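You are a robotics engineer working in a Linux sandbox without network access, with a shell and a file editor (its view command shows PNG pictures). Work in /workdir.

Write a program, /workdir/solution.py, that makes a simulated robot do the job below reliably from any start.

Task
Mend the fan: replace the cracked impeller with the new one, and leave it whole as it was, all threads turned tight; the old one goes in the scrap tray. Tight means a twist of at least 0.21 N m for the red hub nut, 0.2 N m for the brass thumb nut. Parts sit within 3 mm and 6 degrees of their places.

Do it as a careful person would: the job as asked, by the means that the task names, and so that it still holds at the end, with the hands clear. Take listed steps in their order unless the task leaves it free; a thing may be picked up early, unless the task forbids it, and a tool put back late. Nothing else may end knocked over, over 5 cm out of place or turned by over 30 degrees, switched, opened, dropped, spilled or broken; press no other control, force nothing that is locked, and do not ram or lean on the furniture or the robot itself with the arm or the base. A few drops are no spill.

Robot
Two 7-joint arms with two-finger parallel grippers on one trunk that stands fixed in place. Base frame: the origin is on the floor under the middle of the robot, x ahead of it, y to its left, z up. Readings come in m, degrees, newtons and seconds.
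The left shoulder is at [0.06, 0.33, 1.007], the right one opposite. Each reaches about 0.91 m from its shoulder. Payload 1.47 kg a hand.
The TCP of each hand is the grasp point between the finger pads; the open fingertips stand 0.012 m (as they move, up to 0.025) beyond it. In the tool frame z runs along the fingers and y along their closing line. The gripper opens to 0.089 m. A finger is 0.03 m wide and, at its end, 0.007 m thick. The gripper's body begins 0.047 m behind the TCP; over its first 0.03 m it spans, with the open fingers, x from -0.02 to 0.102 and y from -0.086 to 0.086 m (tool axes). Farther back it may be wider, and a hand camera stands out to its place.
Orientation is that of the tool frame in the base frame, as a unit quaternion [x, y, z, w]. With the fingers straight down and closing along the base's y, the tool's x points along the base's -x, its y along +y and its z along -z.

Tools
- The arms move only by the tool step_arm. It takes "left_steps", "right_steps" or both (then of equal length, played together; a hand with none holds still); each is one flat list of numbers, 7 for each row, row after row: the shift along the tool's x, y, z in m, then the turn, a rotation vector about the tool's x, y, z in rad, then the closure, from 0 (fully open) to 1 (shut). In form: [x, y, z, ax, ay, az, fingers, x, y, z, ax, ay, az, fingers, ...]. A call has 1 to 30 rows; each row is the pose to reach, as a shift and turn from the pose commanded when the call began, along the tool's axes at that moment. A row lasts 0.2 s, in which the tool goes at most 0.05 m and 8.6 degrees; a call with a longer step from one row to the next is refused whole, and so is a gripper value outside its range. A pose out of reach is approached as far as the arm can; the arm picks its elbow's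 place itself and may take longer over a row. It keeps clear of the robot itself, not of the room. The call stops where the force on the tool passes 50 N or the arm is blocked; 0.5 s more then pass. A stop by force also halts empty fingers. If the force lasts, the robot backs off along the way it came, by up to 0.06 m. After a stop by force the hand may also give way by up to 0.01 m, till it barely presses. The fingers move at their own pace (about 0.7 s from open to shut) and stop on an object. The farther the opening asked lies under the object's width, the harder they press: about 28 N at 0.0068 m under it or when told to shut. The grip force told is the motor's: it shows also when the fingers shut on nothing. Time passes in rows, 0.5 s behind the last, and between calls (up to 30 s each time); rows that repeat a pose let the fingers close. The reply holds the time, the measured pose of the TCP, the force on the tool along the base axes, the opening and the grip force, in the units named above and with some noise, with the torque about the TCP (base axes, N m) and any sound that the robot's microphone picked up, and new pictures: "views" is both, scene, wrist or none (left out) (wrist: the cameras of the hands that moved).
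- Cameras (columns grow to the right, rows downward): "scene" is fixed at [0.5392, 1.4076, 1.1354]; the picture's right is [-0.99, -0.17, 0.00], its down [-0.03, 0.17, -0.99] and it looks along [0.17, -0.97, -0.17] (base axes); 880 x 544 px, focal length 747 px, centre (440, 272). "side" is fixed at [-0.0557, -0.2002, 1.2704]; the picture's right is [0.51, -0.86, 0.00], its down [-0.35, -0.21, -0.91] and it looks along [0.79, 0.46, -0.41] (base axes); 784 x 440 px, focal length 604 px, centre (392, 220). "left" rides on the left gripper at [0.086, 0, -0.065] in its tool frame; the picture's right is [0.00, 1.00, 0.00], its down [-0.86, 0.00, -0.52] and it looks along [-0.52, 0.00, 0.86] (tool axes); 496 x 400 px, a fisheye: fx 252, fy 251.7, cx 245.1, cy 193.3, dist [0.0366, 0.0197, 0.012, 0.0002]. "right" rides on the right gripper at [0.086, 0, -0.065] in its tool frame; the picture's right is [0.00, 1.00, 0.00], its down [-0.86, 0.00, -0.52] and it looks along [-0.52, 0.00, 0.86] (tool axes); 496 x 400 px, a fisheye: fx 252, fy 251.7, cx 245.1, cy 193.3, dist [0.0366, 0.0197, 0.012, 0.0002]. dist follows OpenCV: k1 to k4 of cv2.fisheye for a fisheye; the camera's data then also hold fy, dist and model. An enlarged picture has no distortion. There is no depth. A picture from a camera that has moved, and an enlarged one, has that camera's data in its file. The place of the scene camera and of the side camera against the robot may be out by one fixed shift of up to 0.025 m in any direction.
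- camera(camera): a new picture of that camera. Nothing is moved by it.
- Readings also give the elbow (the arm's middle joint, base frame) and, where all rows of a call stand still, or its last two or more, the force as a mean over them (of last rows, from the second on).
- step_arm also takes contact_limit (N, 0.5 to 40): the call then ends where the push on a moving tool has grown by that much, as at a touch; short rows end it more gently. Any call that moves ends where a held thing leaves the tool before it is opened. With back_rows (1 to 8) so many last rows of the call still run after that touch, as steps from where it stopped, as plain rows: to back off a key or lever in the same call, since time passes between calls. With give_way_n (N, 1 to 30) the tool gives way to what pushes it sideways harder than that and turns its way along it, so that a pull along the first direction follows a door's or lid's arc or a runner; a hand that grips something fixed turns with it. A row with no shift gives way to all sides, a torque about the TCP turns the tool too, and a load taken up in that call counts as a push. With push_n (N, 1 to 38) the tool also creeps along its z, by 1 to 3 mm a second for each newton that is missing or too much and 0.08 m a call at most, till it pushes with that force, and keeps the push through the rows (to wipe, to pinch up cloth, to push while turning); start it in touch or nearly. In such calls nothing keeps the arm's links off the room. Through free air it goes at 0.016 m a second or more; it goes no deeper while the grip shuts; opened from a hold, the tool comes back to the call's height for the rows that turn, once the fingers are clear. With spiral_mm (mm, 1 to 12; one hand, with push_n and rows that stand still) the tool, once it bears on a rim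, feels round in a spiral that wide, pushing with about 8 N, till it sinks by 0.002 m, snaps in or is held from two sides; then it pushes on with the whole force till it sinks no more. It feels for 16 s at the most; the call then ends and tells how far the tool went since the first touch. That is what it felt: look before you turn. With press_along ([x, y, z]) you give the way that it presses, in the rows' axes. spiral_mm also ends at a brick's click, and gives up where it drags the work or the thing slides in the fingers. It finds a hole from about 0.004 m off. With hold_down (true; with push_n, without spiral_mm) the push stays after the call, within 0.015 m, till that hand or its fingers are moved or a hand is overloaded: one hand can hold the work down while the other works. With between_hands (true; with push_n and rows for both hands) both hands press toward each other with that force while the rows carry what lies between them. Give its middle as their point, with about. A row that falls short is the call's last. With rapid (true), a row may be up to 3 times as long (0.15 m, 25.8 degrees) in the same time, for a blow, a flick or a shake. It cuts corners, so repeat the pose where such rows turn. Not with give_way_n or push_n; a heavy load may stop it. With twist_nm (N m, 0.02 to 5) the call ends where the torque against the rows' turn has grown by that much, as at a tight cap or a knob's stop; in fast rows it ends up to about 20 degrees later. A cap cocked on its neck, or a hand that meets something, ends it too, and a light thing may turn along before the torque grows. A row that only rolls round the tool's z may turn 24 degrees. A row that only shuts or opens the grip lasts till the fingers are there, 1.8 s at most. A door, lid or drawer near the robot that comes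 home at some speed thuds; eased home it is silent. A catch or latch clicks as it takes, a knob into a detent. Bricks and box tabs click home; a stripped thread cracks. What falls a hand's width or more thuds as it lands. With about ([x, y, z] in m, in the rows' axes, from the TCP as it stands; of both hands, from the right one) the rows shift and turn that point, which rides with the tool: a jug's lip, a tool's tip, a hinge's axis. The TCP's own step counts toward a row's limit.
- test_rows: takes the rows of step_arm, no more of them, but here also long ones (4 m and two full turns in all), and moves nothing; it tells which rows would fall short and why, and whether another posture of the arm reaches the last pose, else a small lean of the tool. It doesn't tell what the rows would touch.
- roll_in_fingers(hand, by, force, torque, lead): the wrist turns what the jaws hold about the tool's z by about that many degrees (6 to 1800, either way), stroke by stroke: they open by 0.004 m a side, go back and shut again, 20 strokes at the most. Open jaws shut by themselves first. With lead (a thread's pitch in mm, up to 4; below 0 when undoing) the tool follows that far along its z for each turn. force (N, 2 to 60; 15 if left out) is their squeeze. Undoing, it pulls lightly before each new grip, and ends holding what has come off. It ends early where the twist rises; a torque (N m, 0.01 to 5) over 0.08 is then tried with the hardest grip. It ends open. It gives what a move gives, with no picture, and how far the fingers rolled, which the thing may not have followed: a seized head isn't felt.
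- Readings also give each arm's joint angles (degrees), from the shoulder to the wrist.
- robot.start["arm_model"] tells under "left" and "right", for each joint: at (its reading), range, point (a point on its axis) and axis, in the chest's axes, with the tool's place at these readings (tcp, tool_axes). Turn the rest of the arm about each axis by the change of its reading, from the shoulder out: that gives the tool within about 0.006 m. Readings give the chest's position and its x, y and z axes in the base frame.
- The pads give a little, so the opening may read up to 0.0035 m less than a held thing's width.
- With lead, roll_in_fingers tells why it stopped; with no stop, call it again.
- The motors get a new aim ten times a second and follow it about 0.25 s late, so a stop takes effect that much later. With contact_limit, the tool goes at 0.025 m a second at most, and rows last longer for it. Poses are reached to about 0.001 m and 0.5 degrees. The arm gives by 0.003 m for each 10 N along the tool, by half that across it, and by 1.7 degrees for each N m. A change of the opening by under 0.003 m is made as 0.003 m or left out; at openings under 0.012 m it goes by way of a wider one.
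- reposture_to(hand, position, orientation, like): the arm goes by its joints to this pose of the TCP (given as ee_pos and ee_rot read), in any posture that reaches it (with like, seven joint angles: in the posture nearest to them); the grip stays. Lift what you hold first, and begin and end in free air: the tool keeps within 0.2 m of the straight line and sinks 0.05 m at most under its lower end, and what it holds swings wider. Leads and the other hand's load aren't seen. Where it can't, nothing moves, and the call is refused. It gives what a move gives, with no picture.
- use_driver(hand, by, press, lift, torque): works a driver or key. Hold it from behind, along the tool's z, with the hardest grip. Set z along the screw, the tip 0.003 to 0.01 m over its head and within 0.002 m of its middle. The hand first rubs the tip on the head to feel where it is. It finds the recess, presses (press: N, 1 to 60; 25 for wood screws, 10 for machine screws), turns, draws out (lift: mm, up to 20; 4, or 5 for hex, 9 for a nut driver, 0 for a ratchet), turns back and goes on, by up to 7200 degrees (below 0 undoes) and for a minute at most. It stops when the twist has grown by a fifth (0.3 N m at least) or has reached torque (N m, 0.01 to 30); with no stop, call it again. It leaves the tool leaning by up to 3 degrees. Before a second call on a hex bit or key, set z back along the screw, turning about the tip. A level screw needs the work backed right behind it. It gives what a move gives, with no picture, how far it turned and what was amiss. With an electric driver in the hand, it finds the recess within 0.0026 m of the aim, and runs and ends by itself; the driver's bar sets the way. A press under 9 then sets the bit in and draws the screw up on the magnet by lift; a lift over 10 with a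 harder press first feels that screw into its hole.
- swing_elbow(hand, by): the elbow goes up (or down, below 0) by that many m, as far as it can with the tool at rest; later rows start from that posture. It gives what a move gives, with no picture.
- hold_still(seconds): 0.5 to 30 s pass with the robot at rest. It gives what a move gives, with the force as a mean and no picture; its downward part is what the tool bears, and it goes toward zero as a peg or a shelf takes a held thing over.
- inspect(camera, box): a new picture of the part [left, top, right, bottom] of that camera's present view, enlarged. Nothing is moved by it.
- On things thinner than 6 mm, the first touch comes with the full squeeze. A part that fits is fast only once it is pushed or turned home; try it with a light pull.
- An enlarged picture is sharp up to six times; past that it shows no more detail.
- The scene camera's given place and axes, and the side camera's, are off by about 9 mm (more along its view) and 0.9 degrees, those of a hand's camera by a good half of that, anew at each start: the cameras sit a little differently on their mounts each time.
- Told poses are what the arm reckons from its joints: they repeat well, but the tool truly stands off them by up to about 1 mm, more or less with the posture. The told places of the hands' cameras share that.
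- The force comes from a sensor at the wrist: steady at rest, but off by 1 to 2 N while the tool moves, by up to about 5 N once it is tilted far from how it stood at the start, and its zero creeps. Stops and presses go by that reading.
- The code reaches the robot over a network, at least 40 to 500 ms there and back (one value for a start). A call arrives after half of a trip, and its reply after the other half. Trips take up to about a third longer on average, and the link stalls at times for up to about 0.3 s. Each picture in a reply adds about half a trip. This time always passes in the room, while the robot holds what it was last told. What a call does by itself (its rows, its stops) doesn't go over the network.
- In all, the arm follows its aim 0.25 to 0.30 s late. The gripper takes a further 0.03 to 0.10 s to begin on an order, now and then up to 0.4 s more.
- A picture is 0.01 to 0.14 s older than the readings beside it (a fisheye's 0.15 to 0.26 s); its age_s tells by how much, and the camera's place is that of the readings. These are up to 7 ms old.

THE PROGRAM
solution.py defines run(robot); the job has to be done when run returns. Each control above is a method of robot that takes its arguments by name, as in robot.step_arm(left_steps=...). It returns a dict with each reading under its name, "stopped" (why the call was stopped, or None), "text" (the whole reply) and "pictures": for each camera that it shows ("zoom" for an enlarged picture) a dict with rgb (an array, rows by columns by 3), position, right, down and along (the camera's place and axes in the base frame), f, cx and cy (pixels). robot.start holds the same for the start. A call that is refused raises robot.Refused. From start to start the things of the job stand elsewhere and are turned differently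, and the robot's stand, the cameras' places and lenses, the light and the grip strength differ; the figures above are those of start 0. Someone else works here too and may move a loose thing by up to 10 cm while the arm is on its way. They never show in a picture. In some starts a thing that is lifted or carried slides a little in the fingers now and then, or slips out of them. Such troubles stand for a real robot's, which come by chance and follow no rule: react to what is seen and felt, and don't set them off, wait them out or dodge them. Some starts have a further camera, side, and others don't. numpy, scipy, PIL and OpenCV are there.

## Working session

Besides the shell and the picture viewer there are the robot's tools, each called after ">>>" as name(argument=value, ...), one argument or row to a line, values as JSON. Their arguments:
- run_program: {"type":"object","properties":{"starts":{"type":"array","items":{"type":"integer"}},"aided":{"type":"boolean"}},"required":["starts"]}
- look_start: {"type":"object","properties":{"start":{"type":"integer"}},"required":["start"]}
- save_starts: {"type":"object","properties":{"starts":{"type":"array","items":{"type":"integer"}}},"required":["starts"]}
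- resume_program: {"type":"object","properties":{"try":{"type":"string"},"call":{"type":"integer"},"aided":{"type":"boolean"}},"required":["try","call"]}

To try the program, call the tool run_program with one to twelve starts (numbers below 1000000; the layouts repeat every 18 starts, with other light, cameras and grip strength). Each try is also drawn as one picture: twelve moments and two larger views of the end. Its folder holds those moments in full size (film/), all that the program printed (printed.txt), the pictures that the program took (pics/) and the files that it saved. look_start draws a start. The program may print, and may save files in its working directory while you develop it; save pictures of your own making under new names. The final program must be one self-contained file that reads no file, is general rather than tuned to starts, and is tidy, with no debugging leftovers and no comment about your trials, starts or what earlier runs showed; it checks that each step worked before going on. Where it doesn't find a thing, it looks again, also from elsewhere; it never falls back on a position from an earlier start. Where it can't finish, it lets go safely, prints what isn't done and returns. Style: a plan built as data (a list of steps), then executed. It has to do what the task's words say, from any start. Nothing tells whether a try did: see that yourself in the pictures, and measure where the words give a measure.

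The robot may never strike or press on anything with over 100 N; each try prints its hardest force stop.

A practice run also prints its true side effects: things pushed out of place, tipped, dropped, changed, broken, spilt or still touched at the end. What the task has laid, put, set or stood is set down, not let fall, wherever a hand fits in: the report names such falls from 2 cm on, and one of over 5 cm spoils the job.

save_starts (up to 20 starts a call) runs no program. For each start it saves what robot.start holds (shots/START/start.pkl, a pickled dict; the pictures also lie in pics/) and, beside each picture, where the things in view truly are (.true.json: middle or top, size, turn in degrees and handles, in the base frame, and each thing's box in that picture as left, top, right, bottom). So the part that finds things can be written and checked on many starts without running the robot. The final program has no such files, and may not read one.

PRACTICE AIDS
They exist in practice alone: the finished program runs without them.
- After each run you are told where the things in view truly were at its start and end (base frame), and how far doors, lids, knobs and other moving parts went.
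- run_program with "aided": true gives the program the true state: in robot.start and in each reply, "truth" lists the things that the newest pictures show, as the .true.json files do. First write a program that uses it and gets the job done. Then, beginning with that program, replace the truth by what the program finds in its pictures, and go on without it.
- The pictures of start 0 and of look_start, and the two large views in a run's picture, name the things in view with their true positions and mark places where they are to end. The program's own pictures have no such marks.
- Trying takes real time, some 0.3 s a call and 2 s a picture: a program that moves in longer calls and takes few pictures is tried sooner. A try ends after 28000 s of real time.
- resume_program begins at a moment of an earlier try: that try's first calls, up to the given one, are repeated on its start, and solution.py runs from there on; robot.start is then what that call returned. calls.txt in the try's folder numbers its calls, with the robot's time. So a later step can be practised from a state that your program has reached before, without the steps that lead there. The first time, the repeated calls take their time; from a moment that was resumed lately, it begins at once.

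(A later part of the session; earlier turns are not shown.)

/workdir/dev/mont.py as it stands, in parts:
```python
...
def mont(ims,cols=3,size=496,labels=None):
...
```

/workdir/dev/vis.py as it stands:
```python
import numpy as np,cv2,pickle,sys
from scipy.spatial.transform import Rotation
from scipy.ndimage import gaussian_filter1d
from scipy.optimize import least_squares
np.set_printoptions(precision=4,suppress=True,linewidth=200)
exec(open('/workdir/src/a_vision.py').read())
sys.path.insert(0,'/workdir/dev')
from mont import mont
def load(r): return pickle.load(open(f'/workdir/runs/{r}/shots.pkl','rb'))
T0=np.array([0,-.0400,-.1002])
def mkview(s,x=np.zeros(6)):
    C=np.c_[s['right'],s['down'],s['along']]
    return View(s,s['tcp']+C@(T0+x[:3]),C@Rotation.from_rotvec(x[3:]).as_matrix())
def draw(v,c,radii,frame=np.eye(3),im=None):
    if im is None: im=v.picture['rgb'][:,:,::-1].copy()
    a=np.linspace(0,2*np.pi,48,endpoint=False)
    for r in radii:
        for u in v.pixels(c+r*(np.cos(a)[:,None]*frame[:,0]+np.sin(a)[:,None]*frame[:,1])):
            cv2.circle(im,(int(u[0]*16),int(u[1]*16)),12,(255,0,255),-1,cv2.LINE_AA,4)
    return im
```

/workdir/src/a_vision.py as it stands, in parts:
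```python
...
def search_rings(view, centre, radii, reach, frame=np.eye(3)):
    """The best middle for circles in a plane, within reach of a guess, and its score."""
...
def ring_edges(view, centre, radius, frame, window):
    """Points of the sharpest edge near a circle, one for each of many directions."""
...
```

```bash
cd /workdir && cat dev/e7.py && cat dev/cal1.py && cat dev/top.py && cat dev/show.py dev/mont.py && nproc && free -g
```

```text
def screw(L,d,n=10):
    g=gw(d+.009);z0=L.p[2]
    for s in range(n):
        rows=[];a0=0
        if s: rows=[[0,0,0,0,0,0,g]]+[[0,0,0,0,0,-A*k,g] for k in range(1,13)];a0=-12*A
        if s: step(L,rows+[[0,0,0,0,0,a0,1]])
        step(L,[[0,0,.001*k*23.5/360,0,0,A*k,1] for k in range(1,13)],twist_nm=.15)
        print('  s',s,'dz %.4f'%(L.p[2]-z0),'yaw %.0f'%L.yaw,L.F,L.T,L.width,L.r['stopped'],min(tr(L,'nut'),key=lambda t:np.linalg.norm(np.array(t[0])-L.p)))
        if L.r['stopped'] and s>1: break
    step(L,[[0,0,0,0,0,0,g]]+[[0,0,0,0,0,-A*k,g] for k in range(1,4)]+[[0,0,0,0,0,-3*A,1]])
    for k in range(12):
        step(L,[[0,0,0,0,0,np.radians(4),1]]*2);print('   t',L.T[2],L.width,min(tr(L,'nut'),key=lambda t:np.linalg.norm(np.array(t[0])-L.p)))
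    L.fingers(g);L.move(L.p+[0,0,.06])
def run(robot):
    L=Arm(robot,'left');L.grip=1
    c=np.array([.515,.201,.835]);ra=L.radial(c)
    try:
        L.fingers(gw(.04));L.move([c[0],c[1],.93]);unscrew(L,c,.028,.830)
        L.move([c[0],c[1],.92],yaw=ra);L.zoom(L.p+[0,0,-.012],.025,'heldred');L.zoom([c[0],c[1],.83],.025,'oldhub')
        L.move([.345,.2,.92]);L.move([.345,.2,.78]);L.move([.345,.2,.76],contact_limit=3);L.say('set red')
        L.fingers(gw(.04));L.move([.345,.2,.83]);L.zoom([.345,.2,.755],.02,'parkedred');L.move([.345,.2,.92]);red=np.array(tr(L,'red')[0][0])
        L.move([c[0],c[1],.92],yaw=ra,grip=gw(.042));L.zoom([c[0],c[1],.82],.075,'old')
        L.move([c[0],c[1],.86]);L.move([c[0],c[1],.825],contact_limit=3);L.say('blade touch')
        L.move(L.p+[0,0,.003]);L.fingers(1);L.say('old grip');hg=L.p[2]
        L.move([c[0],c[1],.90],contact_limit=5);L.say('old up');L.move([c[0],c[1],.93]);L.shot('heldold');L.zoom(L.p+[0,0,-.012],.025,'heldold')
        L.move([.578,-.138,.93],yaw=-33);L.say();L.shot('overtray');L.move([.578,-.138,hg-.045]);L.move([.578,-.138,hg-.065],contact_limit=3);L.say('set old')
        L.fingers(gw(.045));L.move([.578,-.138,.88],grip=0);L.shot('intray')
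        L.move([c[0],c[1],.92],yaw=ra);L.zoom([c[0],c[1],.82],.03,'shaft');L.move([c[0],c[1],.92],yaw=ra+110);L.zoom([c[0],c[1],.82],.03,'shaft');L.zoom([c[0],c[1],.82],.1,'shaft')
        n=np.array([.369,-.061,.768]);L.move([n[0],n[1],.92],yaw=-40);L.move([n[0],n[1],.86]);L.zoom(n,.075,'new');L.zoom(n,.025,'newhub')
        L.move([n[0],n[1],hg-.05],grip=gw(.042));L.move([n[0],n[1],hg-.06],contact_limit=3);L.fingers(1);L.say('new grip')
        L.move([n[0],n[1],.93]);L.move([c[0],c[1],.93],yaw=ra);L.zoom(L.p+[0,0,-.012],.025,'heldnew');print(tr(L,'new'))
        L.move([c[0]+.001,c[1],hg+.046]);L.move([c[0]+.001,c[1],hg-.005],contact_limit=5);L.say('new on');print(tr(L,'new'))
        L.fingers(gw(.042));L.move([c[0],c[1],.92]);L.zoom([c[0],c[1],.83],.025,'newon');print(tr(L,'new'))
        L.move([red[0],red[1],.92],grip=gw(.04));L.move([red[0],red[1],.767]);L.fingers(1);L.move([red[0],red[1],.92])
        L.move([c[0],c[1],.92],yaw=ra+141);L.move([c[0],c[1]+.001,.875]);L.move([c[0],c[1]+.001,.855],contact_limit=4);L.say('red on');print(tr(L,'red'))
        screw(L,.028,12)
        g=np.array([.465,.4515]);L.move([g[0],g[1],.93],yaw=-15.7,grip=gw(.05));L.move([g[0],g[1],.7705]);L.fingers(1);L.move([g[0],g[1],.92])
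        L.move([c[0],c[1],.92],yaw=-15.7);L.shot('heldguard');L.move([c[0],c[1],.906]);L.move([c[0],c[1],.88],contact_limit=5);L.say('guard on')
        L.fingers(gw(.05));L.move([c[0],c[1],.93]);print(tr(L,'guard'))
        L.move([.653,.372,.93],yaw=180,grip=gw(.04));L.move([.653,.372,.767]);L.fingers(1);L.move([.653,.372,.92])
        n=np.array([.449,.252]);L.move([n[0],n[1],.92],yaw=L.radial([*n,0])+141);L.move([n[0],n[1]+.001,.903]);L.move([n[0],n[1]+.001,.885],contact_limit=4);L.say('nut on');print(tr(L,'brass'))
        screw(L,.025,12)
    finally:
        pickle.dump(L.shots,open('shots.pkl','wb'))
from vis import *
S=load('003_start5')
n=[np.array(p) for p in([.505,.117,.875],[.593,.233,.875],[.449,.252,.875])]
R=(.012,.00415)
obs=[];ims=[]
for s in S:
    if s['tag'] not in('nut','fan','grip'): continue
    v=mkview(s)
    for k in([0] if s['tag']!='fan' else [0,1,2]):
        u=v.pixels(n[k])
        if not(30<u[0]<466 and 30<u[1]<466): continue
        c,sc=search_rings(v,n[k],R,.012);c2,f,sh=fit_rings(v,c,R)
        print(s['tag'],k,c,round(sc,2),c2,round(sh,2))
        if sh>.4: obs.append((s,k,v.axes.T@(c2-v.origin)))
        if s['tag']!='fan': ims.append(draw(v,c2,R))
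def res(x):
    out=[]
    for s,k,d in obs:
        v=mkview(s,x[:6]*[.001,.001,.001,.01,.01,.01]);P=n[k]+np.r_[x[6+2*k:8+2*k]*.001,0]
        out+=list((v.at_height(v.origin+v.axes@d,.875)-P)[:2]*1000*(1 if s['tag']!='fan' else .5))
    return np.r_[out,x[:6]*[.05,.05,.05,.3,.3,.3]]
r=least_squares(res,np.zeros(12));print(r.x,'\n',r.fun)
x=r.x[:6]*[.001,.001,.001,.01,.01,.01];np.save('/workdir/dev/cal5.npy',x)
for s,k,d in obs:
    v=mkview(s,x);print(s['tag'],k,v.origin+v.axes@d)
cv2.imwrite('/workdir/dev/view.png',mont(ims,3,496))
import sys;sys.path.insert(0,'dev')
from base import *
from mont import mont
ims=[]
for i in range(18):
    s=pickle.load(open(f'shots/{i}/start.pkl','rb'))
    res=.0025
    X,Y=np.meshgrid(np.arange(1.15,.2,-res),np.arange(.95,-.6,-res),indexing='ij')
    P=np.c_[X.ravel(),Y.ravel(),np.full(X.size,.74)]
    out=[]
    for h in('left','right'):
        u=project(s['pictures'][h],P).reshape(*X.shape,2).astype(np.float32)
        out.append(cv2.remap(s['pictures'][h]['rgb'][:,:,::-1],u[...,0],u[...,1],cv2.INTER_LINEAR))
    mid=(s['left_ee_pos'][1]+s['right_ee_pos'][1])/2
    im=np.where((Y>mid)[...,None],out[0],out[1]).copy()
    px=lambda x,y:(int((.95-y)/res),int((1.15-x)/res))
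    cv2.circle(im,px(.06,.33),int(.69/res),(0,255,0),1);cv2.circle(im,px(.06,-.33),int(.69/res),(0,0,255),1)
    for x in np.arange(.2,1.15,.1):
        for y in np.arange(-.6,.95,.1): cv2.circle(im,px(x,y),1,(255,0,0),-1)
    cv2.putText(im,str(i),(10,30),0,1,(0,255,255),2)
    ims.append(im)
for k in range(2): cv2.imwrite(f'dev/top{k}.png',np.vstack([np.hstack(ims[k*9+r*3:k*9+r*3+3]) for r in range(3)]))
import sys,pickle;sys.path.insert(0,'/workdir/dev')
from mont import *
run=sys.argv[1];cols=int(sys.argv[2]);size=int(sys.argv[3]);tags=sys.argv[4:]
S=[]
for r in run.split(','): S+=[(r[-7:],k,s) for k,s in enumerate(pickle.load(open(f'/workdir/runs/{r}/shots.pkl','rb')))]
S=[x for x in S if not tags or x[2]['tag'] in tags or str(x[1]) in tags]
cv2.imwrite('/workdir/dev/view.png',mont([s['rgb'][:,:,::-1].copy() for _,_,s in S],cols,size,[f"{r} {k} {s['tag']}" for r,k,s in S]))
import sys,cv2,numpy as np
def mont(ims,cols=3,size=496,labels=None):
    out=[]
    for k,im in enumerate(ims):
        h,w=im.shape[:2];s=size/max(h,w);im=cv2.resize(im,(int(w*s),int(h*s)),interpolation=cv2.INTER_AREA if s<1 else cv2.INTER_CUBIC)
        t=np.zeros((size,size,3),np.uint8);t[:im.shape[0],:im.shape[1]]=im
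        if labels: cv2.putText(t,str(labels[k]),(4,16),0,.5,(0,255,255),1)
        out.append(t)
    while len(out)%cols: out.append(np.zeros_like(out[0]))
    return np.vstack([np.hstack(out[i:i+cols]) for i in range(0,len(out),cols)])
if __name__=='__main__':
    fs=sys.argv[3:]
    cv2.imwrite('/workdir/dev/view.png',mont([cv2.imread(f) for f in fs],int(sys.argv[1]),int(sys.argv[2]),[f.split('/')[-1] for f in fs]))
2
               total        used        free      shared  buff/cache   available
Mem:               3           0           3           0           0           3
Swap:              0           0           0
```

View /workdir/dev/top0.png

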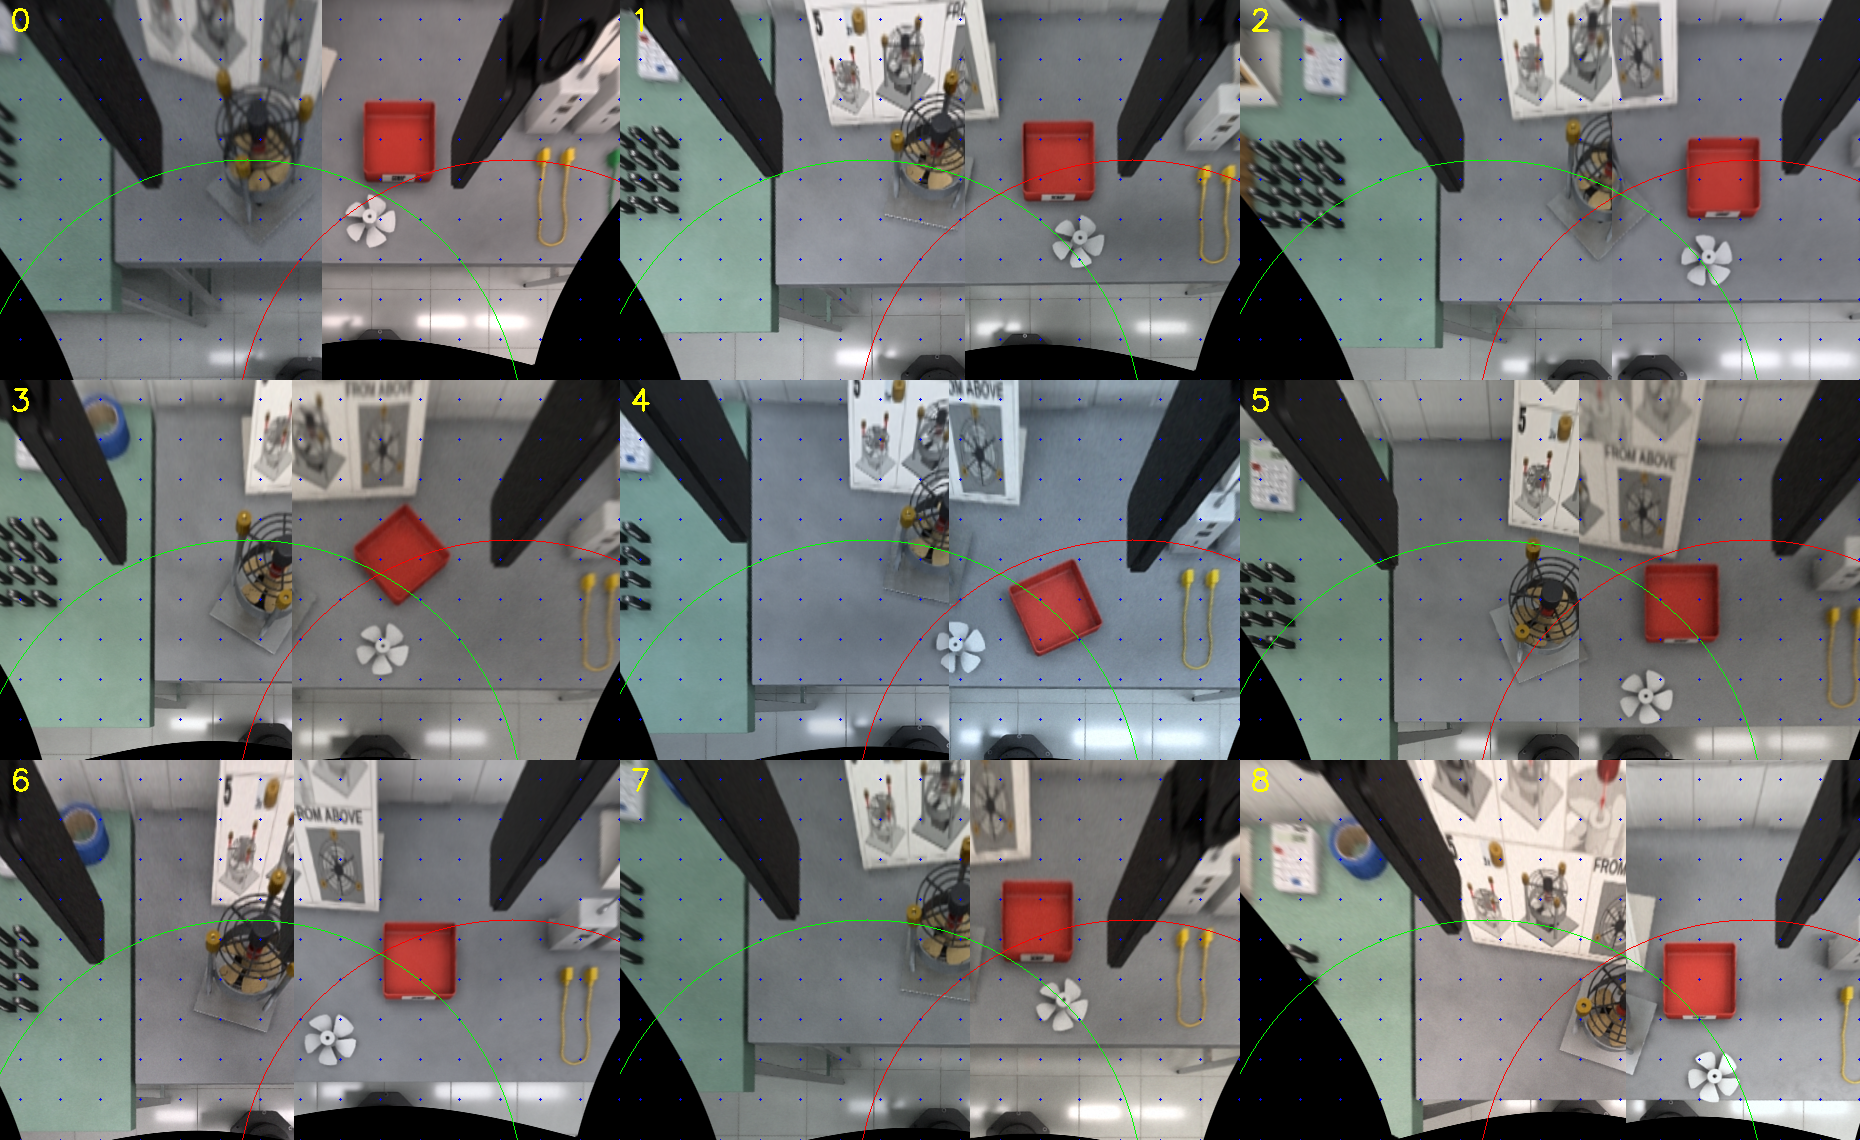

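View /workdir/dev/top1.png

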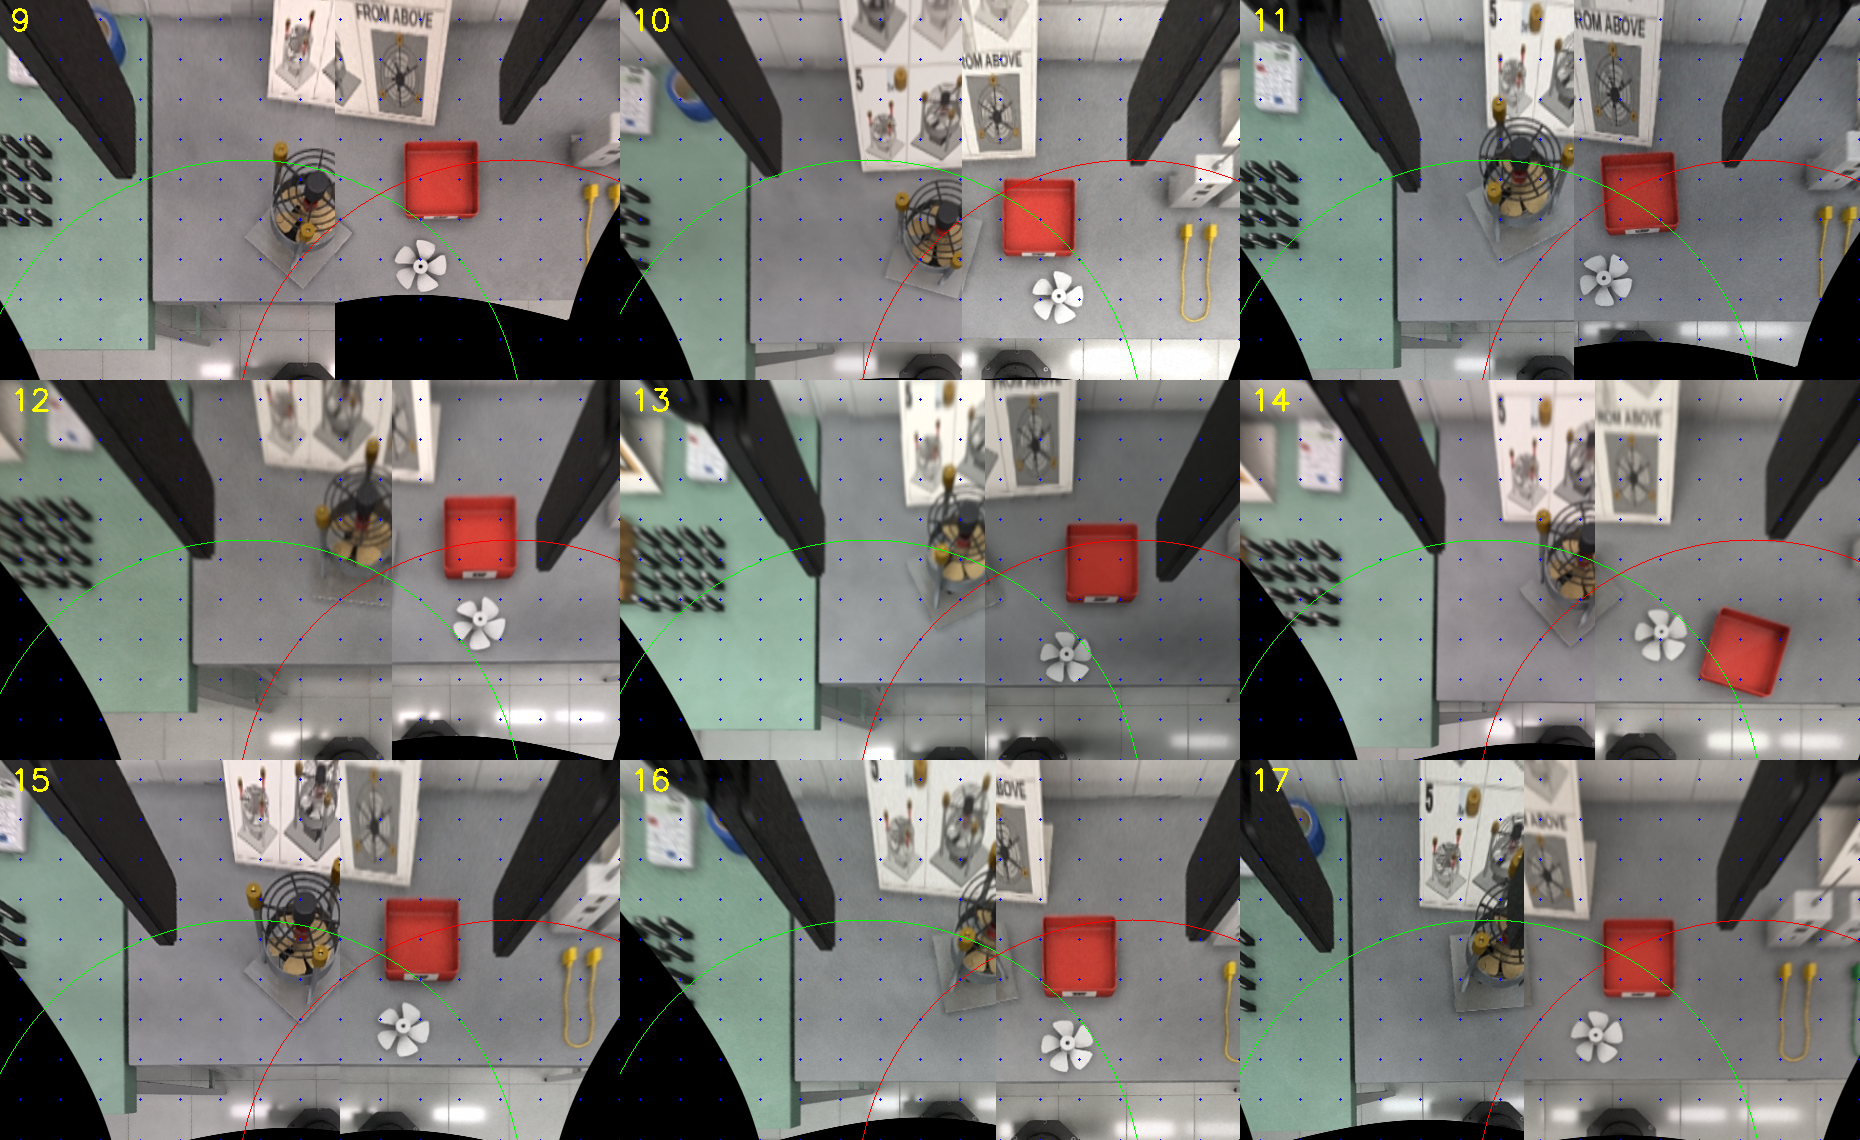

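```bash
cd /workdir && python dev/show.py 009_start5 4 400 && cat shots/0/pics/*left.true.json | head -c 3000; cat runs/009_start5/printed.txt | cut -c1-260 | head -70
```

```text
{"time_s": 0.0, "things": [{"name": "fan motor", "centre": [0.667, 0.301, 0.806], "size": [0.19, 0.19, 0.132], "yaw": -47.0, "tilt": 0, "foot_top_z": [0.74, 0.872], "box": [189, 201, 311, 306]}, {"name": "new impeller", "centre": [0.599, 0.026, 0.754], "size": [0.126, 0.126, 0.028], "yaw": -100.0, "tilt": 0, "foot_top_z": [0.74, 0.768], "box": [98, 200, 151, 251]}, {"name": "fan guard", "centre": [0.673, 0.307, 0.866], "size": [0.163, 0.168, 0.02], "yaw": -47.0, "tilt": 0, "foot_top_z": [0.856, 0.876], "box": [205, 260, 293, 314]}, {"name": "red hub nut", "centre": [0.667, 0.301, 0.835], "size": [0.028, 0.028, 0.015], "yaw": -47.0, "tilt": 0, "foot_top_z": [0.828, 0.843], "box": [245, 279, 259, 287]}, {"name": "brass thumb nut", "centre": [0.729, 0.358, 0.867], "size": [0.025, 0.025, 0.015], "yaw": -47.0, "tilt": 0, "foot_top_z": [0.86, 0.875], "box": [273, 308, 286, 320]}, {"name": "brass thumb nut", "centre": [0.587, 0.326, 0.867], "size": [0.025, 0.025, 0.015], "yaw": -47.0, "tilt": 0, "foot_top_z": [0.86, 0.875], "box": [261, 260, 276, 277]}, {"name": "brass thumb nut", "centre": [0.685, 0.219, 0.867], "size": [0.025, 0.025, 0.015], "yaw": -47.0, "tilt": 0, "foot_top_z": [0.86, 0.875], "box": [201, 295, 216, 309]}, {"name": "cracked impeller", "centre": [0.667, 0.301, 0.814], "size": [0.126, 0.126, 0.028], "yaw": -47.0, "tilt": 0, "foot_top_z": [0.8, 0.828], "box": [220, 251, 284, 292]}, {"name": "scrap", "top": [0.786, -0.045, 0.744], "size": [0.164, 0.164], "yaw": -90.0}, {"name": "scrap tray", "centre": [0.786, -0.045, 0.755], "size": [0.17, 0.17, 0.03], "yaw": -90.0, "tilt": 0, "foot_top_z":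 [0.74, 0.77], "box": [80, 253, 156, 304]}]}at nut t 324.3 p [0.5144 0.2011 0.8544] yaw -156.8 tilt 0.3 F [ 0.  -0.1  0.4] T [0.01 0.   0.01] w 0.0363  
  s 0 dz 0.0015 [ 2.  -3.6 -1.9] [-0.02 -0.02  0.03] 0.0273 None
  s 1 dz 0.0024 [ 2.1 -3.6 -2.8] [-0.17  0.05 -0.01] 0.0281 None
  s 2 dz 0.0028 [ 1.7 -1.4 -5.3] [-0.05 -0.01  0.03] 0.0277 None
  s 3 dz 0.0037 [ 2.9 -4.1 -4.3] [-0.08 -0.04  0.  ] 0.0277 None
  s 4 dz 0.0046 [ 1.3 -3.4 -1.9] [ 0.02 -0.05 -0.03] 0.0281 None
  s 5 dz 0.0052 [ 2.7 -3.9 -4.8] [-0.14  0.04 -0.02] 0.0273 None
  s 6 dz 0.0062 [ 2.1 -3.4 -2.7] [-0.12  0.08  0.  ] 0.0281 None
  s 7 dz 0.0084 [ 0.4 -2.7 -0.2] [-0.05  0.02  0.01] 0.0273 None
lifted t 381.0 p [0.5151 0.2013 0.8831] yaw 125.2 tilt 0.1 F [ 0.   0.1 -0.2] T [-0.02  0.    0.  ] w 0.0273  
set red t 391.2 p [0.3456 0.2005 0.7655] yaw -16.2 tilt 0.0 F [0.3 0.  0.3] T [0.02 0.   0.01] w 0.0273 stopped in row 2 (left hand): the force on the tool changed by as much as was asked; the c 
blade touch t 400.6 p [0.515  0.2007 0.8371] yaw -15.7 tilt 0.0 F [0.1 0.1 0.3] T [0.   0.02 0.01] w 0.0406 stopped in row 1 (left hand): the force on the tool changed by as much as was asked; the c 
old grip t 402.9 p [0.515  0.2007 0.8403] yaw -15.7 tilt 0.0 F [0.2 0.1 0.3] T [-0.01  0.04  0.01] w 0.0335  
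old up t 406.1 p [0.5146 0.2009 0.9002] yaw -15.7 tilt 0.0 F [ 0.1  0.5 -0.4] T [-0.07  0.01  0.01] w 0.0335  
 t 412.0 p [ 0.5783 -0.1372  0.9291] yaw -33.1 tilt 0.2 F [-0.1  0.1 -0.4] T [-0.02 -0.02  0.01] w 0.0335  
set old t 416.1 p [ 0.578  -0.1388  0.784 ] yaw -33.0 tilt 0.3 F [0.  0.1 0.4] T [-0.04 -0.01  0.01] w 0.0335 stopped in row 1 (left hand): the force on the tool changed by as much as was asked; the c 
new grip t 432.8 p [0.428  0.0452 0.92  ] yaw 14.2 tilt 0.4 F [0.  0.1 0. ] T [-0.02  0.01  0.01] w 0.0  
[([0.369, -0.061, 0.754], 108.0, 0)]
new on t 438.9 p [0.5157 0.2008 0.8666] yaw -15.3 tilt 0.3 F [0.1 0.  0.4] T [-0.01 -0.01  0.01] w 0.0 stopped in row 2 (left hand): the force on the tool changed by as much as was asked; the c 
[([0.369, -0.061, 0.754], 108.0, 0)]
[([0.369, -0.061, 0.754], 108.0, 0)]
red on t 455.4 p [0.5156 0.2025 0.869 ] yaw 125.1 tilt 0.1 F [-0.1  0.3  0.8] T [-0.02  0.02  0.01] w 0.0273 stopped in row 1 (left hand): the force on the tool changed by as much as was asked; the c 
[([0.515, 0.204, 0.85], 17.0, 0)]
  s 0 dz -0.0003 yaw -157 [0.3 0.2 0.2] [-0.04  0.04  0.  ] 0.0273 None ([0.514, 0.202, 0.849], 95.0, 0)
  s 1 dz -0.0013 yaw -157 [-2.3 -3.3  0.1] [-0.29  0.07  0.04] 0.0273 None ([0.515, 0.201, 0.842], 160.0, 0)
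  s 2 dz -0.0025 yaw -157 [-1.9 -4.7  0.1] [-0.17 -0.03  0.03] 0.0281 None ([0.515, 0.201, 0.841], -123.0, 0)
  s 3 dz -0.0034 yaw -157 [-2.6 -3.4  0. ] [-0.31  0.05  0.03] 0.0277 None ([0.515, 0.201, 0.84], -46.0, 0)
  s 4 dz -0.0045 yaw -157 [-0.4 -2.2  0.2] [-0.05  0.07  0.03] 0.0273 None ([0.515, 0.201, 0.839], 36.0, 0)
  s 5 dz -0.0051 yaw -157 [-3.  -2.7  0.1] [-0.21  0.08  0.03] 0.0281 None ([0.515, 0.201, 0.838], 114.0, 0)
  s 6 dz -0.0058 yaw -157 [-2.6 -2.9  0.4] [-0.26  0.06  0.04] 0.0273 None ([0.515, 0.202, 0.837], -170.0, 0)
  s 7 dz -0.0066 yaw -157 [-2.9 -3.1 -0.1] [-0.17  0.03  0.03] 0.0277 None ([0.515, 0.202, 0.836], -91.0, 0)
  s 8 dz -0.0069 yaw -55 [-6.4  4.   2.7] [-0.03  0.18 -0.04] 0.0273 stopped in row 10 (left hand): the torque grew by the amount asked; the commanded pose is now the measured one ([0.515, 0.202, 0.836], 109.0, 0)
   t 0.09 0.0281 ([0.515, 0.202, 0.836], 105.0, 0)
   t 0.12 0.0281 ([0.515, 0.202, 0.836], 101.0, 0)
   t 0.17 0.0281 ([0.515, 0.202, 0.836], 98.0, 0)
   t 0.18 0.0281 ([0.515, 0.202, 0.835], 95.0, 0)
   t 0.11 0.0277 ([0.515, 0.202, 0.835], 95.0, 0)
   t 0.1 0.0273 ([0.515, 0.202, 0.835], 95.0, 0)
   t 0.22 0.0273 ([0.515, 0.202, 0.835], 93.0, 0)
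   t 0.25 0.0269 ([0.515, 0.202, 0.835], 90.0, 0)
   t 0.23 0.0273 ([0.515, 0.202, 0.835], 87.0, 0)
   t 0.29 0.0273 ([0.515, 0.202, 0.835], 83.0, 0)
   t 0.37 0.0273 ([0.515, 0.202, 0.835], 81.0, 0)
   t 0.32 0.0277 ([0.515, 0.202, 0.835], 81.0, 0)
guard on t 552.6 p [0.5156 0.2012 0.886 ] yaw -15.7 tilt 0.3 F [-0.3  0.9  0.9] T [-0.21  0.05  0.01] w 0.0374 stopped in row 2 (left hand): the force on the tool changed by as much as was asked; the c 
[([0.524, 0.205, 0.866], -67.0, 0)]
nut on t 572.4 p [0.4489 0.2524 0.897 ] yaw 129.7 tilt 0.2 F [-0.2  0.2 -0.5] T [-0.05 -0.04  0.  ] w 0.0242 stopped in row 1 (left hand): the force on the tool changed by as much as was asked; the c 
[([0.655, 0.472, 0.747], 73.0, 0), ([0.449, 0.253, 0.878], 24.0, 1), ([0.654, 0.422, 0.747], 89.0, 0)]
  s 0 dz -0.0005 yaw -152 [-0.6 -0.2 -0.3] [-0.06  0.01  0.01] 0.0242 None ([0.449, 0.253, 0.877], 103.0, 1)
  s 1 dz -0.0010 yaw -153 [ 0.  -2.9  0.1] [-0.04  0.04  0.03] 0.025 None ([0.448, 0.253, 0.873], -179.0, 0)
  s 2 dz -0.0020 yaw -152 [-2.3 -2.9  0.5] [-0.08  0.    0.03] 0.0246 None ([0.448, 0.253, 0.872], -102.0, 0)
  s 3 dz -0.0027 yaw -152 [-0.2 -3.2  0.1] [-0.06  0.01  0.03] 0.025 None ([0.448, 0.253, 0.871], -24.0, 0)
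  s 4 dz -0.0032 yaw -152 [-2.9 -2.7  0.6] [-0.12 -0.05  0.03] 0.025 None ([0.448, 0.253, 0.87], 54.0, 0)
  s 5 dz -0.0039 yaw -152 [-0.1 -3.1 -0.1] [-0.12 -0.03  0.02] 0.0246 None ([0.448, 0.253, 0.87], 131.0, 0)
  s 6 dz -0.0053 yaw -152 [ 0.6 -2.2  0.2] [-0.04  0.02  0.04] 0.025 None ([0.448, 0.253, 0.869], -151.0, 0)
  s 7 dz -0.0059 yaw -152 [-1.9 -2.8  0.7] [-0.12  0.02  0.03] 0.0246 None ([0.448, 0.253, 0.868], -73.0, 0)
  s 8 dz -0.0065 yaw -66 [-0.5  2.6  0.7] [ 0.03  0.01 -0.14] 0.0246 stopped in row 10 (left hand): the torque grew by the amount asked; the commanded pose is now the measured one ([0.448, 0.253, 0.867], 97.0, 0)
   t 0.1 0.025 ([0.448, 0.253, 0.867], 97.0, 0)
   t -0.07 0.0246 ([0.448, 0.253, 0.867], 97.0, 0)
   t 0.15 0.0242 ([0.448, 0.253, 0.867], 97.0, 0)
   t 0.29 0.0246 ([0.448, 0.253, 0.867], 97.0, 0)
   t 0.25 0.0246 ([0.448, 0.253, 0.867], 95.0, 0)
   t 0.22 0.025 ([0.448, 0.253, 0.867], 95.0, 0)
   t 0.21 0.025 ([0.448, 0.253, 0.867], 95.0, 0)
   t 0.16 0.025 ([0.448, 0.253, 0.867], 95.0, 0)
   t 0.11 0.025 ([0.448, 0.253, 0.867], 95.0, 0)
   t 0.05 0.0246 ([0.448, 0.253, 0.867], 95.0, 0)
   t 0.04 0.0246 ([0.448, 0.253, 0.867], 95.0, 0)
   t 0.22 0.0246 ([0.448, 0.253, 0.867], 95.0, 0)
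```

View /workdir/dev/view.png

```text
read_image /workdir/dev/view.png failed: ret.returncode=1, ret.stderr=b'convert: the picture is 1600x6800 pixels; each side may be at most 4096\n'
```

```bash
cd /workdir && python - <<'E'
import pickle,json,glob,numpy as np
for i in range(18):
    T={}
    for f in glob.glob(f'shots/{i}/pics/*.true.json'):
        for t in json.load(open(f))['things']:
            T[(t['name'],tuple(t.get('centre',t.get('top'))))]=t
    s=pickle.load(open(f'shots/{i}/start.pkl','rb'))
    g=lambda n:[(list(k[1][:2]),t.get('yaw')) for k,t in T.items() if k[0]==n]
    print(i,'fan',g('fan motor'),'new',g('new impeller'),'tray',g('scrap tray'),[ (k[0],k[1][:2],t['yaw']) for k,t in T.items() if 'lea' in k[0] or 'sheet' in k[0] or 'instr' in k[0]],'L',s['left_ee_pos'],'R',s['right_ee_pos'])
print(set(k[0] for k in T))
E
```

```text
0 fan [([0.667, 0.301], -47.0)] new [([0.599, 0.026], -100.0)] tray [([0.786, -0.045], -90.0)] [] L [0.3619, 0.2889, 1.0828] R [0.4633, 0.0033, 1.0353]
1 fan [([0.689, 0.177], -103.0)] new [([0.546, -0.194], -110.0)] tray [([0.736, -0.145], -90.0)] [] L [0.3782, 0.2668, 1.1301] R [0.4542, -0.0898, 1.0455]
2 fan [([0.63, 0.061], -137.0)] new [([0.492, -0.209], -5.0)] tray [] [] L [0.3547, 0.1654, 1.0983] R [0.3719, -0.1223, 1.1195]
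3 fan [([0.593, 0.296], -31.0)] new [([0.49, 0.002], 26.0)] tray [] [] L [0.4136, 0.4196, 1.0509] R [0.3909, 0.0226, 1.1296]
4 fan [([0.704, 0.178], -103.0)] new [([0.488, 0.097], 65.0)] tray [([0.578, -0.136], 24.0)] [] L [0.4172, 0.3329, 1.1343] R [0.3842, -0.0756, 1.1133]
5 fan [([0.515, 0.201], -67.0)] new [([0.369, -0.061], 108.0)] tray [([0.586, -0.145], -90.0)] [] L [0.3726, 0.2742, 1.1022] R [0.3857, -0.066, 1.1236]
6 fan [([0.59, 0.348], -107.0)] new [([0.452, 0.12], 164.0)] tray [([0.636, -0.095], -90.0)] [] L [0.39, 0.4582, 1.0585] R [0.4626, -0.0237, 1.1102]
7 fan [([0.654, 0.142], -98.0)] new [([0.541, -0.157], 30.0)] tray [] [] L [0.4054, 0.2237, 1.0984] R [0.385, -0.0721, 1.066]
8 fan [([0.48, 0.031], -109.0)] new [([0.356, -0.231], -58.0)] tray [([0.586, -0.195], -90.0)] [('leaflet', (0.75, 0.141), -99.0)] L [0.4343, 0.1591, 1.0433] R [0.4232, -0.1867, 1.0446]
9 fan [([0.559, 0.204], -41.0)] new [([0.484, -0.096], -25.0)] tray [([0.686, -0.145], -90.0)] [] L [0.3416, 0.312, 1.1243] R [0.576, -0.083, 1.035]
10 fan [([0.524, 0.16], -17.0)] new [([0.398, -0.143], 120.0)] tray [([0.586, -0.095], -90.0)] [] L [0.3822, 0.2613, 1.1089] R [0.3858, -0.0679, 1.1228]
11 fan [([0.615, 0.264], -64.0)] new [([0.447, 0.028], -121.0)] tray [([0.647, -0.054], -86.0)] [] L [0.3655, 0.2845, 1.089] R [0.4597, -0.0526, 1.0361]
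12 fan [([0.69, 0.063], -97.0)] new [([0.537, -0.244], -43.0)] tray [([0.736, -0.245], -90.0)] [] L [0.3705, 0.1283, 1.1203] R [0.4234, -0.1869, 1.0394]
13 fan [([0.656, 0.119], -65.0)] new [([0.462, -0.161], 65.0)] tray [] [] L [0.3325, 0.2066, 1.1175] R [0.3697, -0.1282, 1.1129]
14 fan [([0.616, 0.125], -138.0)] new [([0.507, -0.1], -2.0)] tray [([0.461, -0.296], -16.0)] [] L [0.411, 0.2131, 1.0668] R [0.3829, -0.0843, 1.1286]
15 fan [([0.626, 0.197], -133.0)] new [([0.478, -0.053], 39.0)] tray [([0.686, -0.095], -90.0)] [] L [0.3993, 0.2336, 1.0599] R [0.3901, -0.033, 1.0486]
16 fan [([0.626, 0.063], -80.0)] new [([0.43, -0.167], 2.0)] tray [] [] L [0.4185, 0.1972, 1.0398] R [0.3493, -0.1763, 1.1184]
17 fan [([0.62, 0.321], -86.0)] new [([0.449, 0.058], -158.0)] tray [] [] L [0.4173, 0.4866, 1.0597] R [0.3919, -0.0032, 1.124]
{'scrap', 'brass thumb nut', 'cracked impeller', 'red hub nut', 'fan motor', 'new impeller', 'fan guard'}
```

```bash
cd /workdir && python dev/show.py 009_start5 4 450 heldred oldhub parkedred old heldold overtray intray shaft new newhub heldguard
```

```text
(no output)
```

View /workdir/dev/view.png

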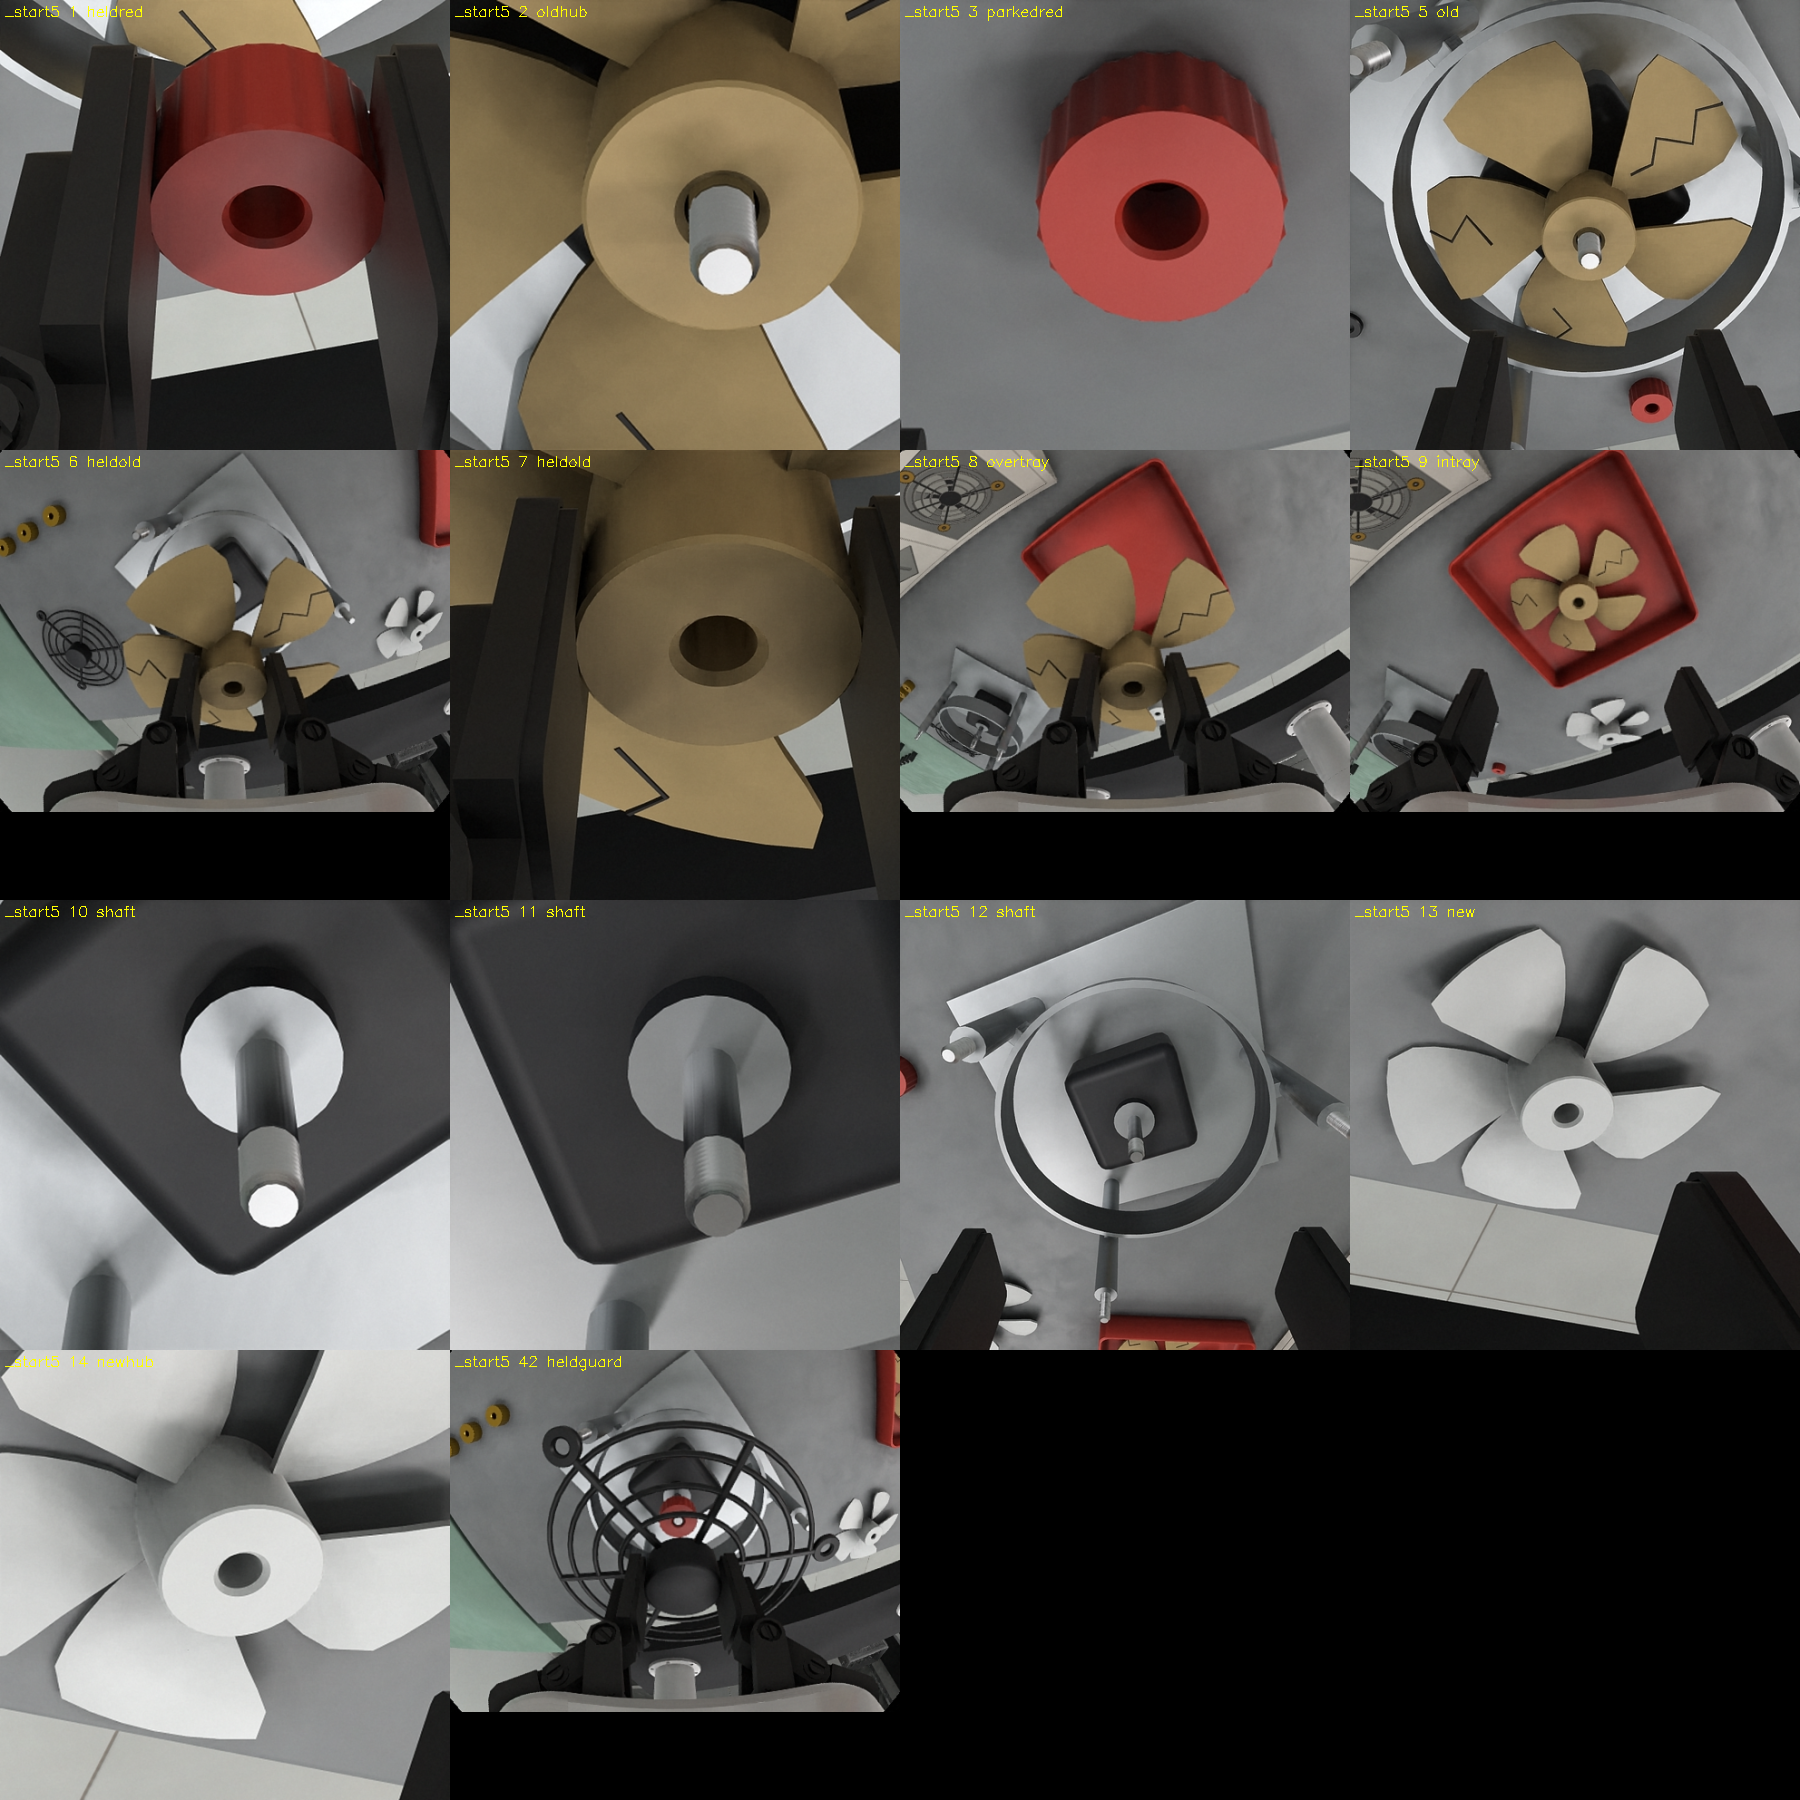

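```bash
cd /workdir/dev && cat > rad.py <<'E'
from vis import *
x=np.load('cal5.npy')
def radii(v,c,R,reach=.004):
    c,sc=search_rings(v,np.array(c,float),R,reach)
    R=list(R)
    for w in(.0006,.0004,.0003):
        out=[]
        for k,r in enumerate(R):
            p,wt=ring_edges(v,c,r,np.eye(3),w)
            f=least_squares(lambda q:(np.hypot(p[:,0]-q[0],p[:,1]-q[1])-q[2])*1000,[c[0],c[1],r],loss='cauchy',f_scale=.05)
            out.append(f.x);R[k]=f.x[2]
        c=np.r_[out[0][:2],c[2]]
    return sc,np.round(np.array(out)*1000,2).tolist(),c,R
S=load('009_start5')+load('006_start5')
ims=[]
for s in S:
    v=mkview(s,x);t=s['tag']
    jobs={'parkedred':[([.345,.2,.755],(.0135,.0052))],'oldhub':[([.515,.201,.828],(.0162,.0054)),([.515,.201,.842],(.003,))],
      'newhub':[([.369,-.061,.768],(.0162,.0054))],'shaft':[([.515,.201,.842],(.003,)),([.515,.201,.80],(.012,))],'hubnut':[([.515,.201,.843],(.0135,.0052))],
      'knob':[([.515,.201,.876],(.018,))],'parked':[]}.get(t,[])
    im=s['rgb'][:,:,::-1].copy()
    for c,R in jobs:
        sc,o,c,R=radii(v,c,R);print(t,round(sc,2),o);draw(v,c,R,im=im)
    if jobs: ims.append(im)
cv2.imwrite('view.png',mont(ims,4,480))
print(sorted(set(s['tag'] for s in S)))
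E
python rad.py
```

```text
oldhub 0.71 [[515.7, 200.22, 16.36], [515.71, 200.22, 5.75]]
oldhub 0.97 [[515.74, 200.24, 3.0]]
parkedred 0.96 [[345.28, 200.55, 13.45], [345.29, 200.55, 5.18]]
shaft 0.99 [[515.45, 200.14, 3.02]]
shaft 0.83 [[515.39, 200.11, 12.01]]
shaft 0.87 [[515.71, 199.83, 3.0]]
shaft 0.78 [[515.81, 199.76, 12.02]]
shaft 0.78 [[515.56, 200.02, 3.02]]
shaft 0.82 [[515.7, 200.0, 12.14]]
newhub 0.91 [[368.38, -62.94, 16.5], [368.41, -62.91, 5.79]]
knob 0.86 [[515.76, 199.47, 17.95]]
hubnut 0.94 [[515.68, 200.41, 13.44], [515.69, 200.41, 5.17]]
hubnut 0.89 [[515.9, 200.58, 13.45], [515.89, 200.57, 5.19]]
['', 'guard', 'heldguard', 'heldknob', 'heldnew', 'heldnut', 'heldold', 'heldred', 'hubnut', 'intray', 'knob', 'new', 'newhub', 'newon', 'nut0', 'nut1', 'nut2', 'old', 'oldhub', 'open fan', 'overtray', 'parked', 'parkedguard', 'parkedred', 'shaft', 'stud0', 'stud1', 'stud2']
```

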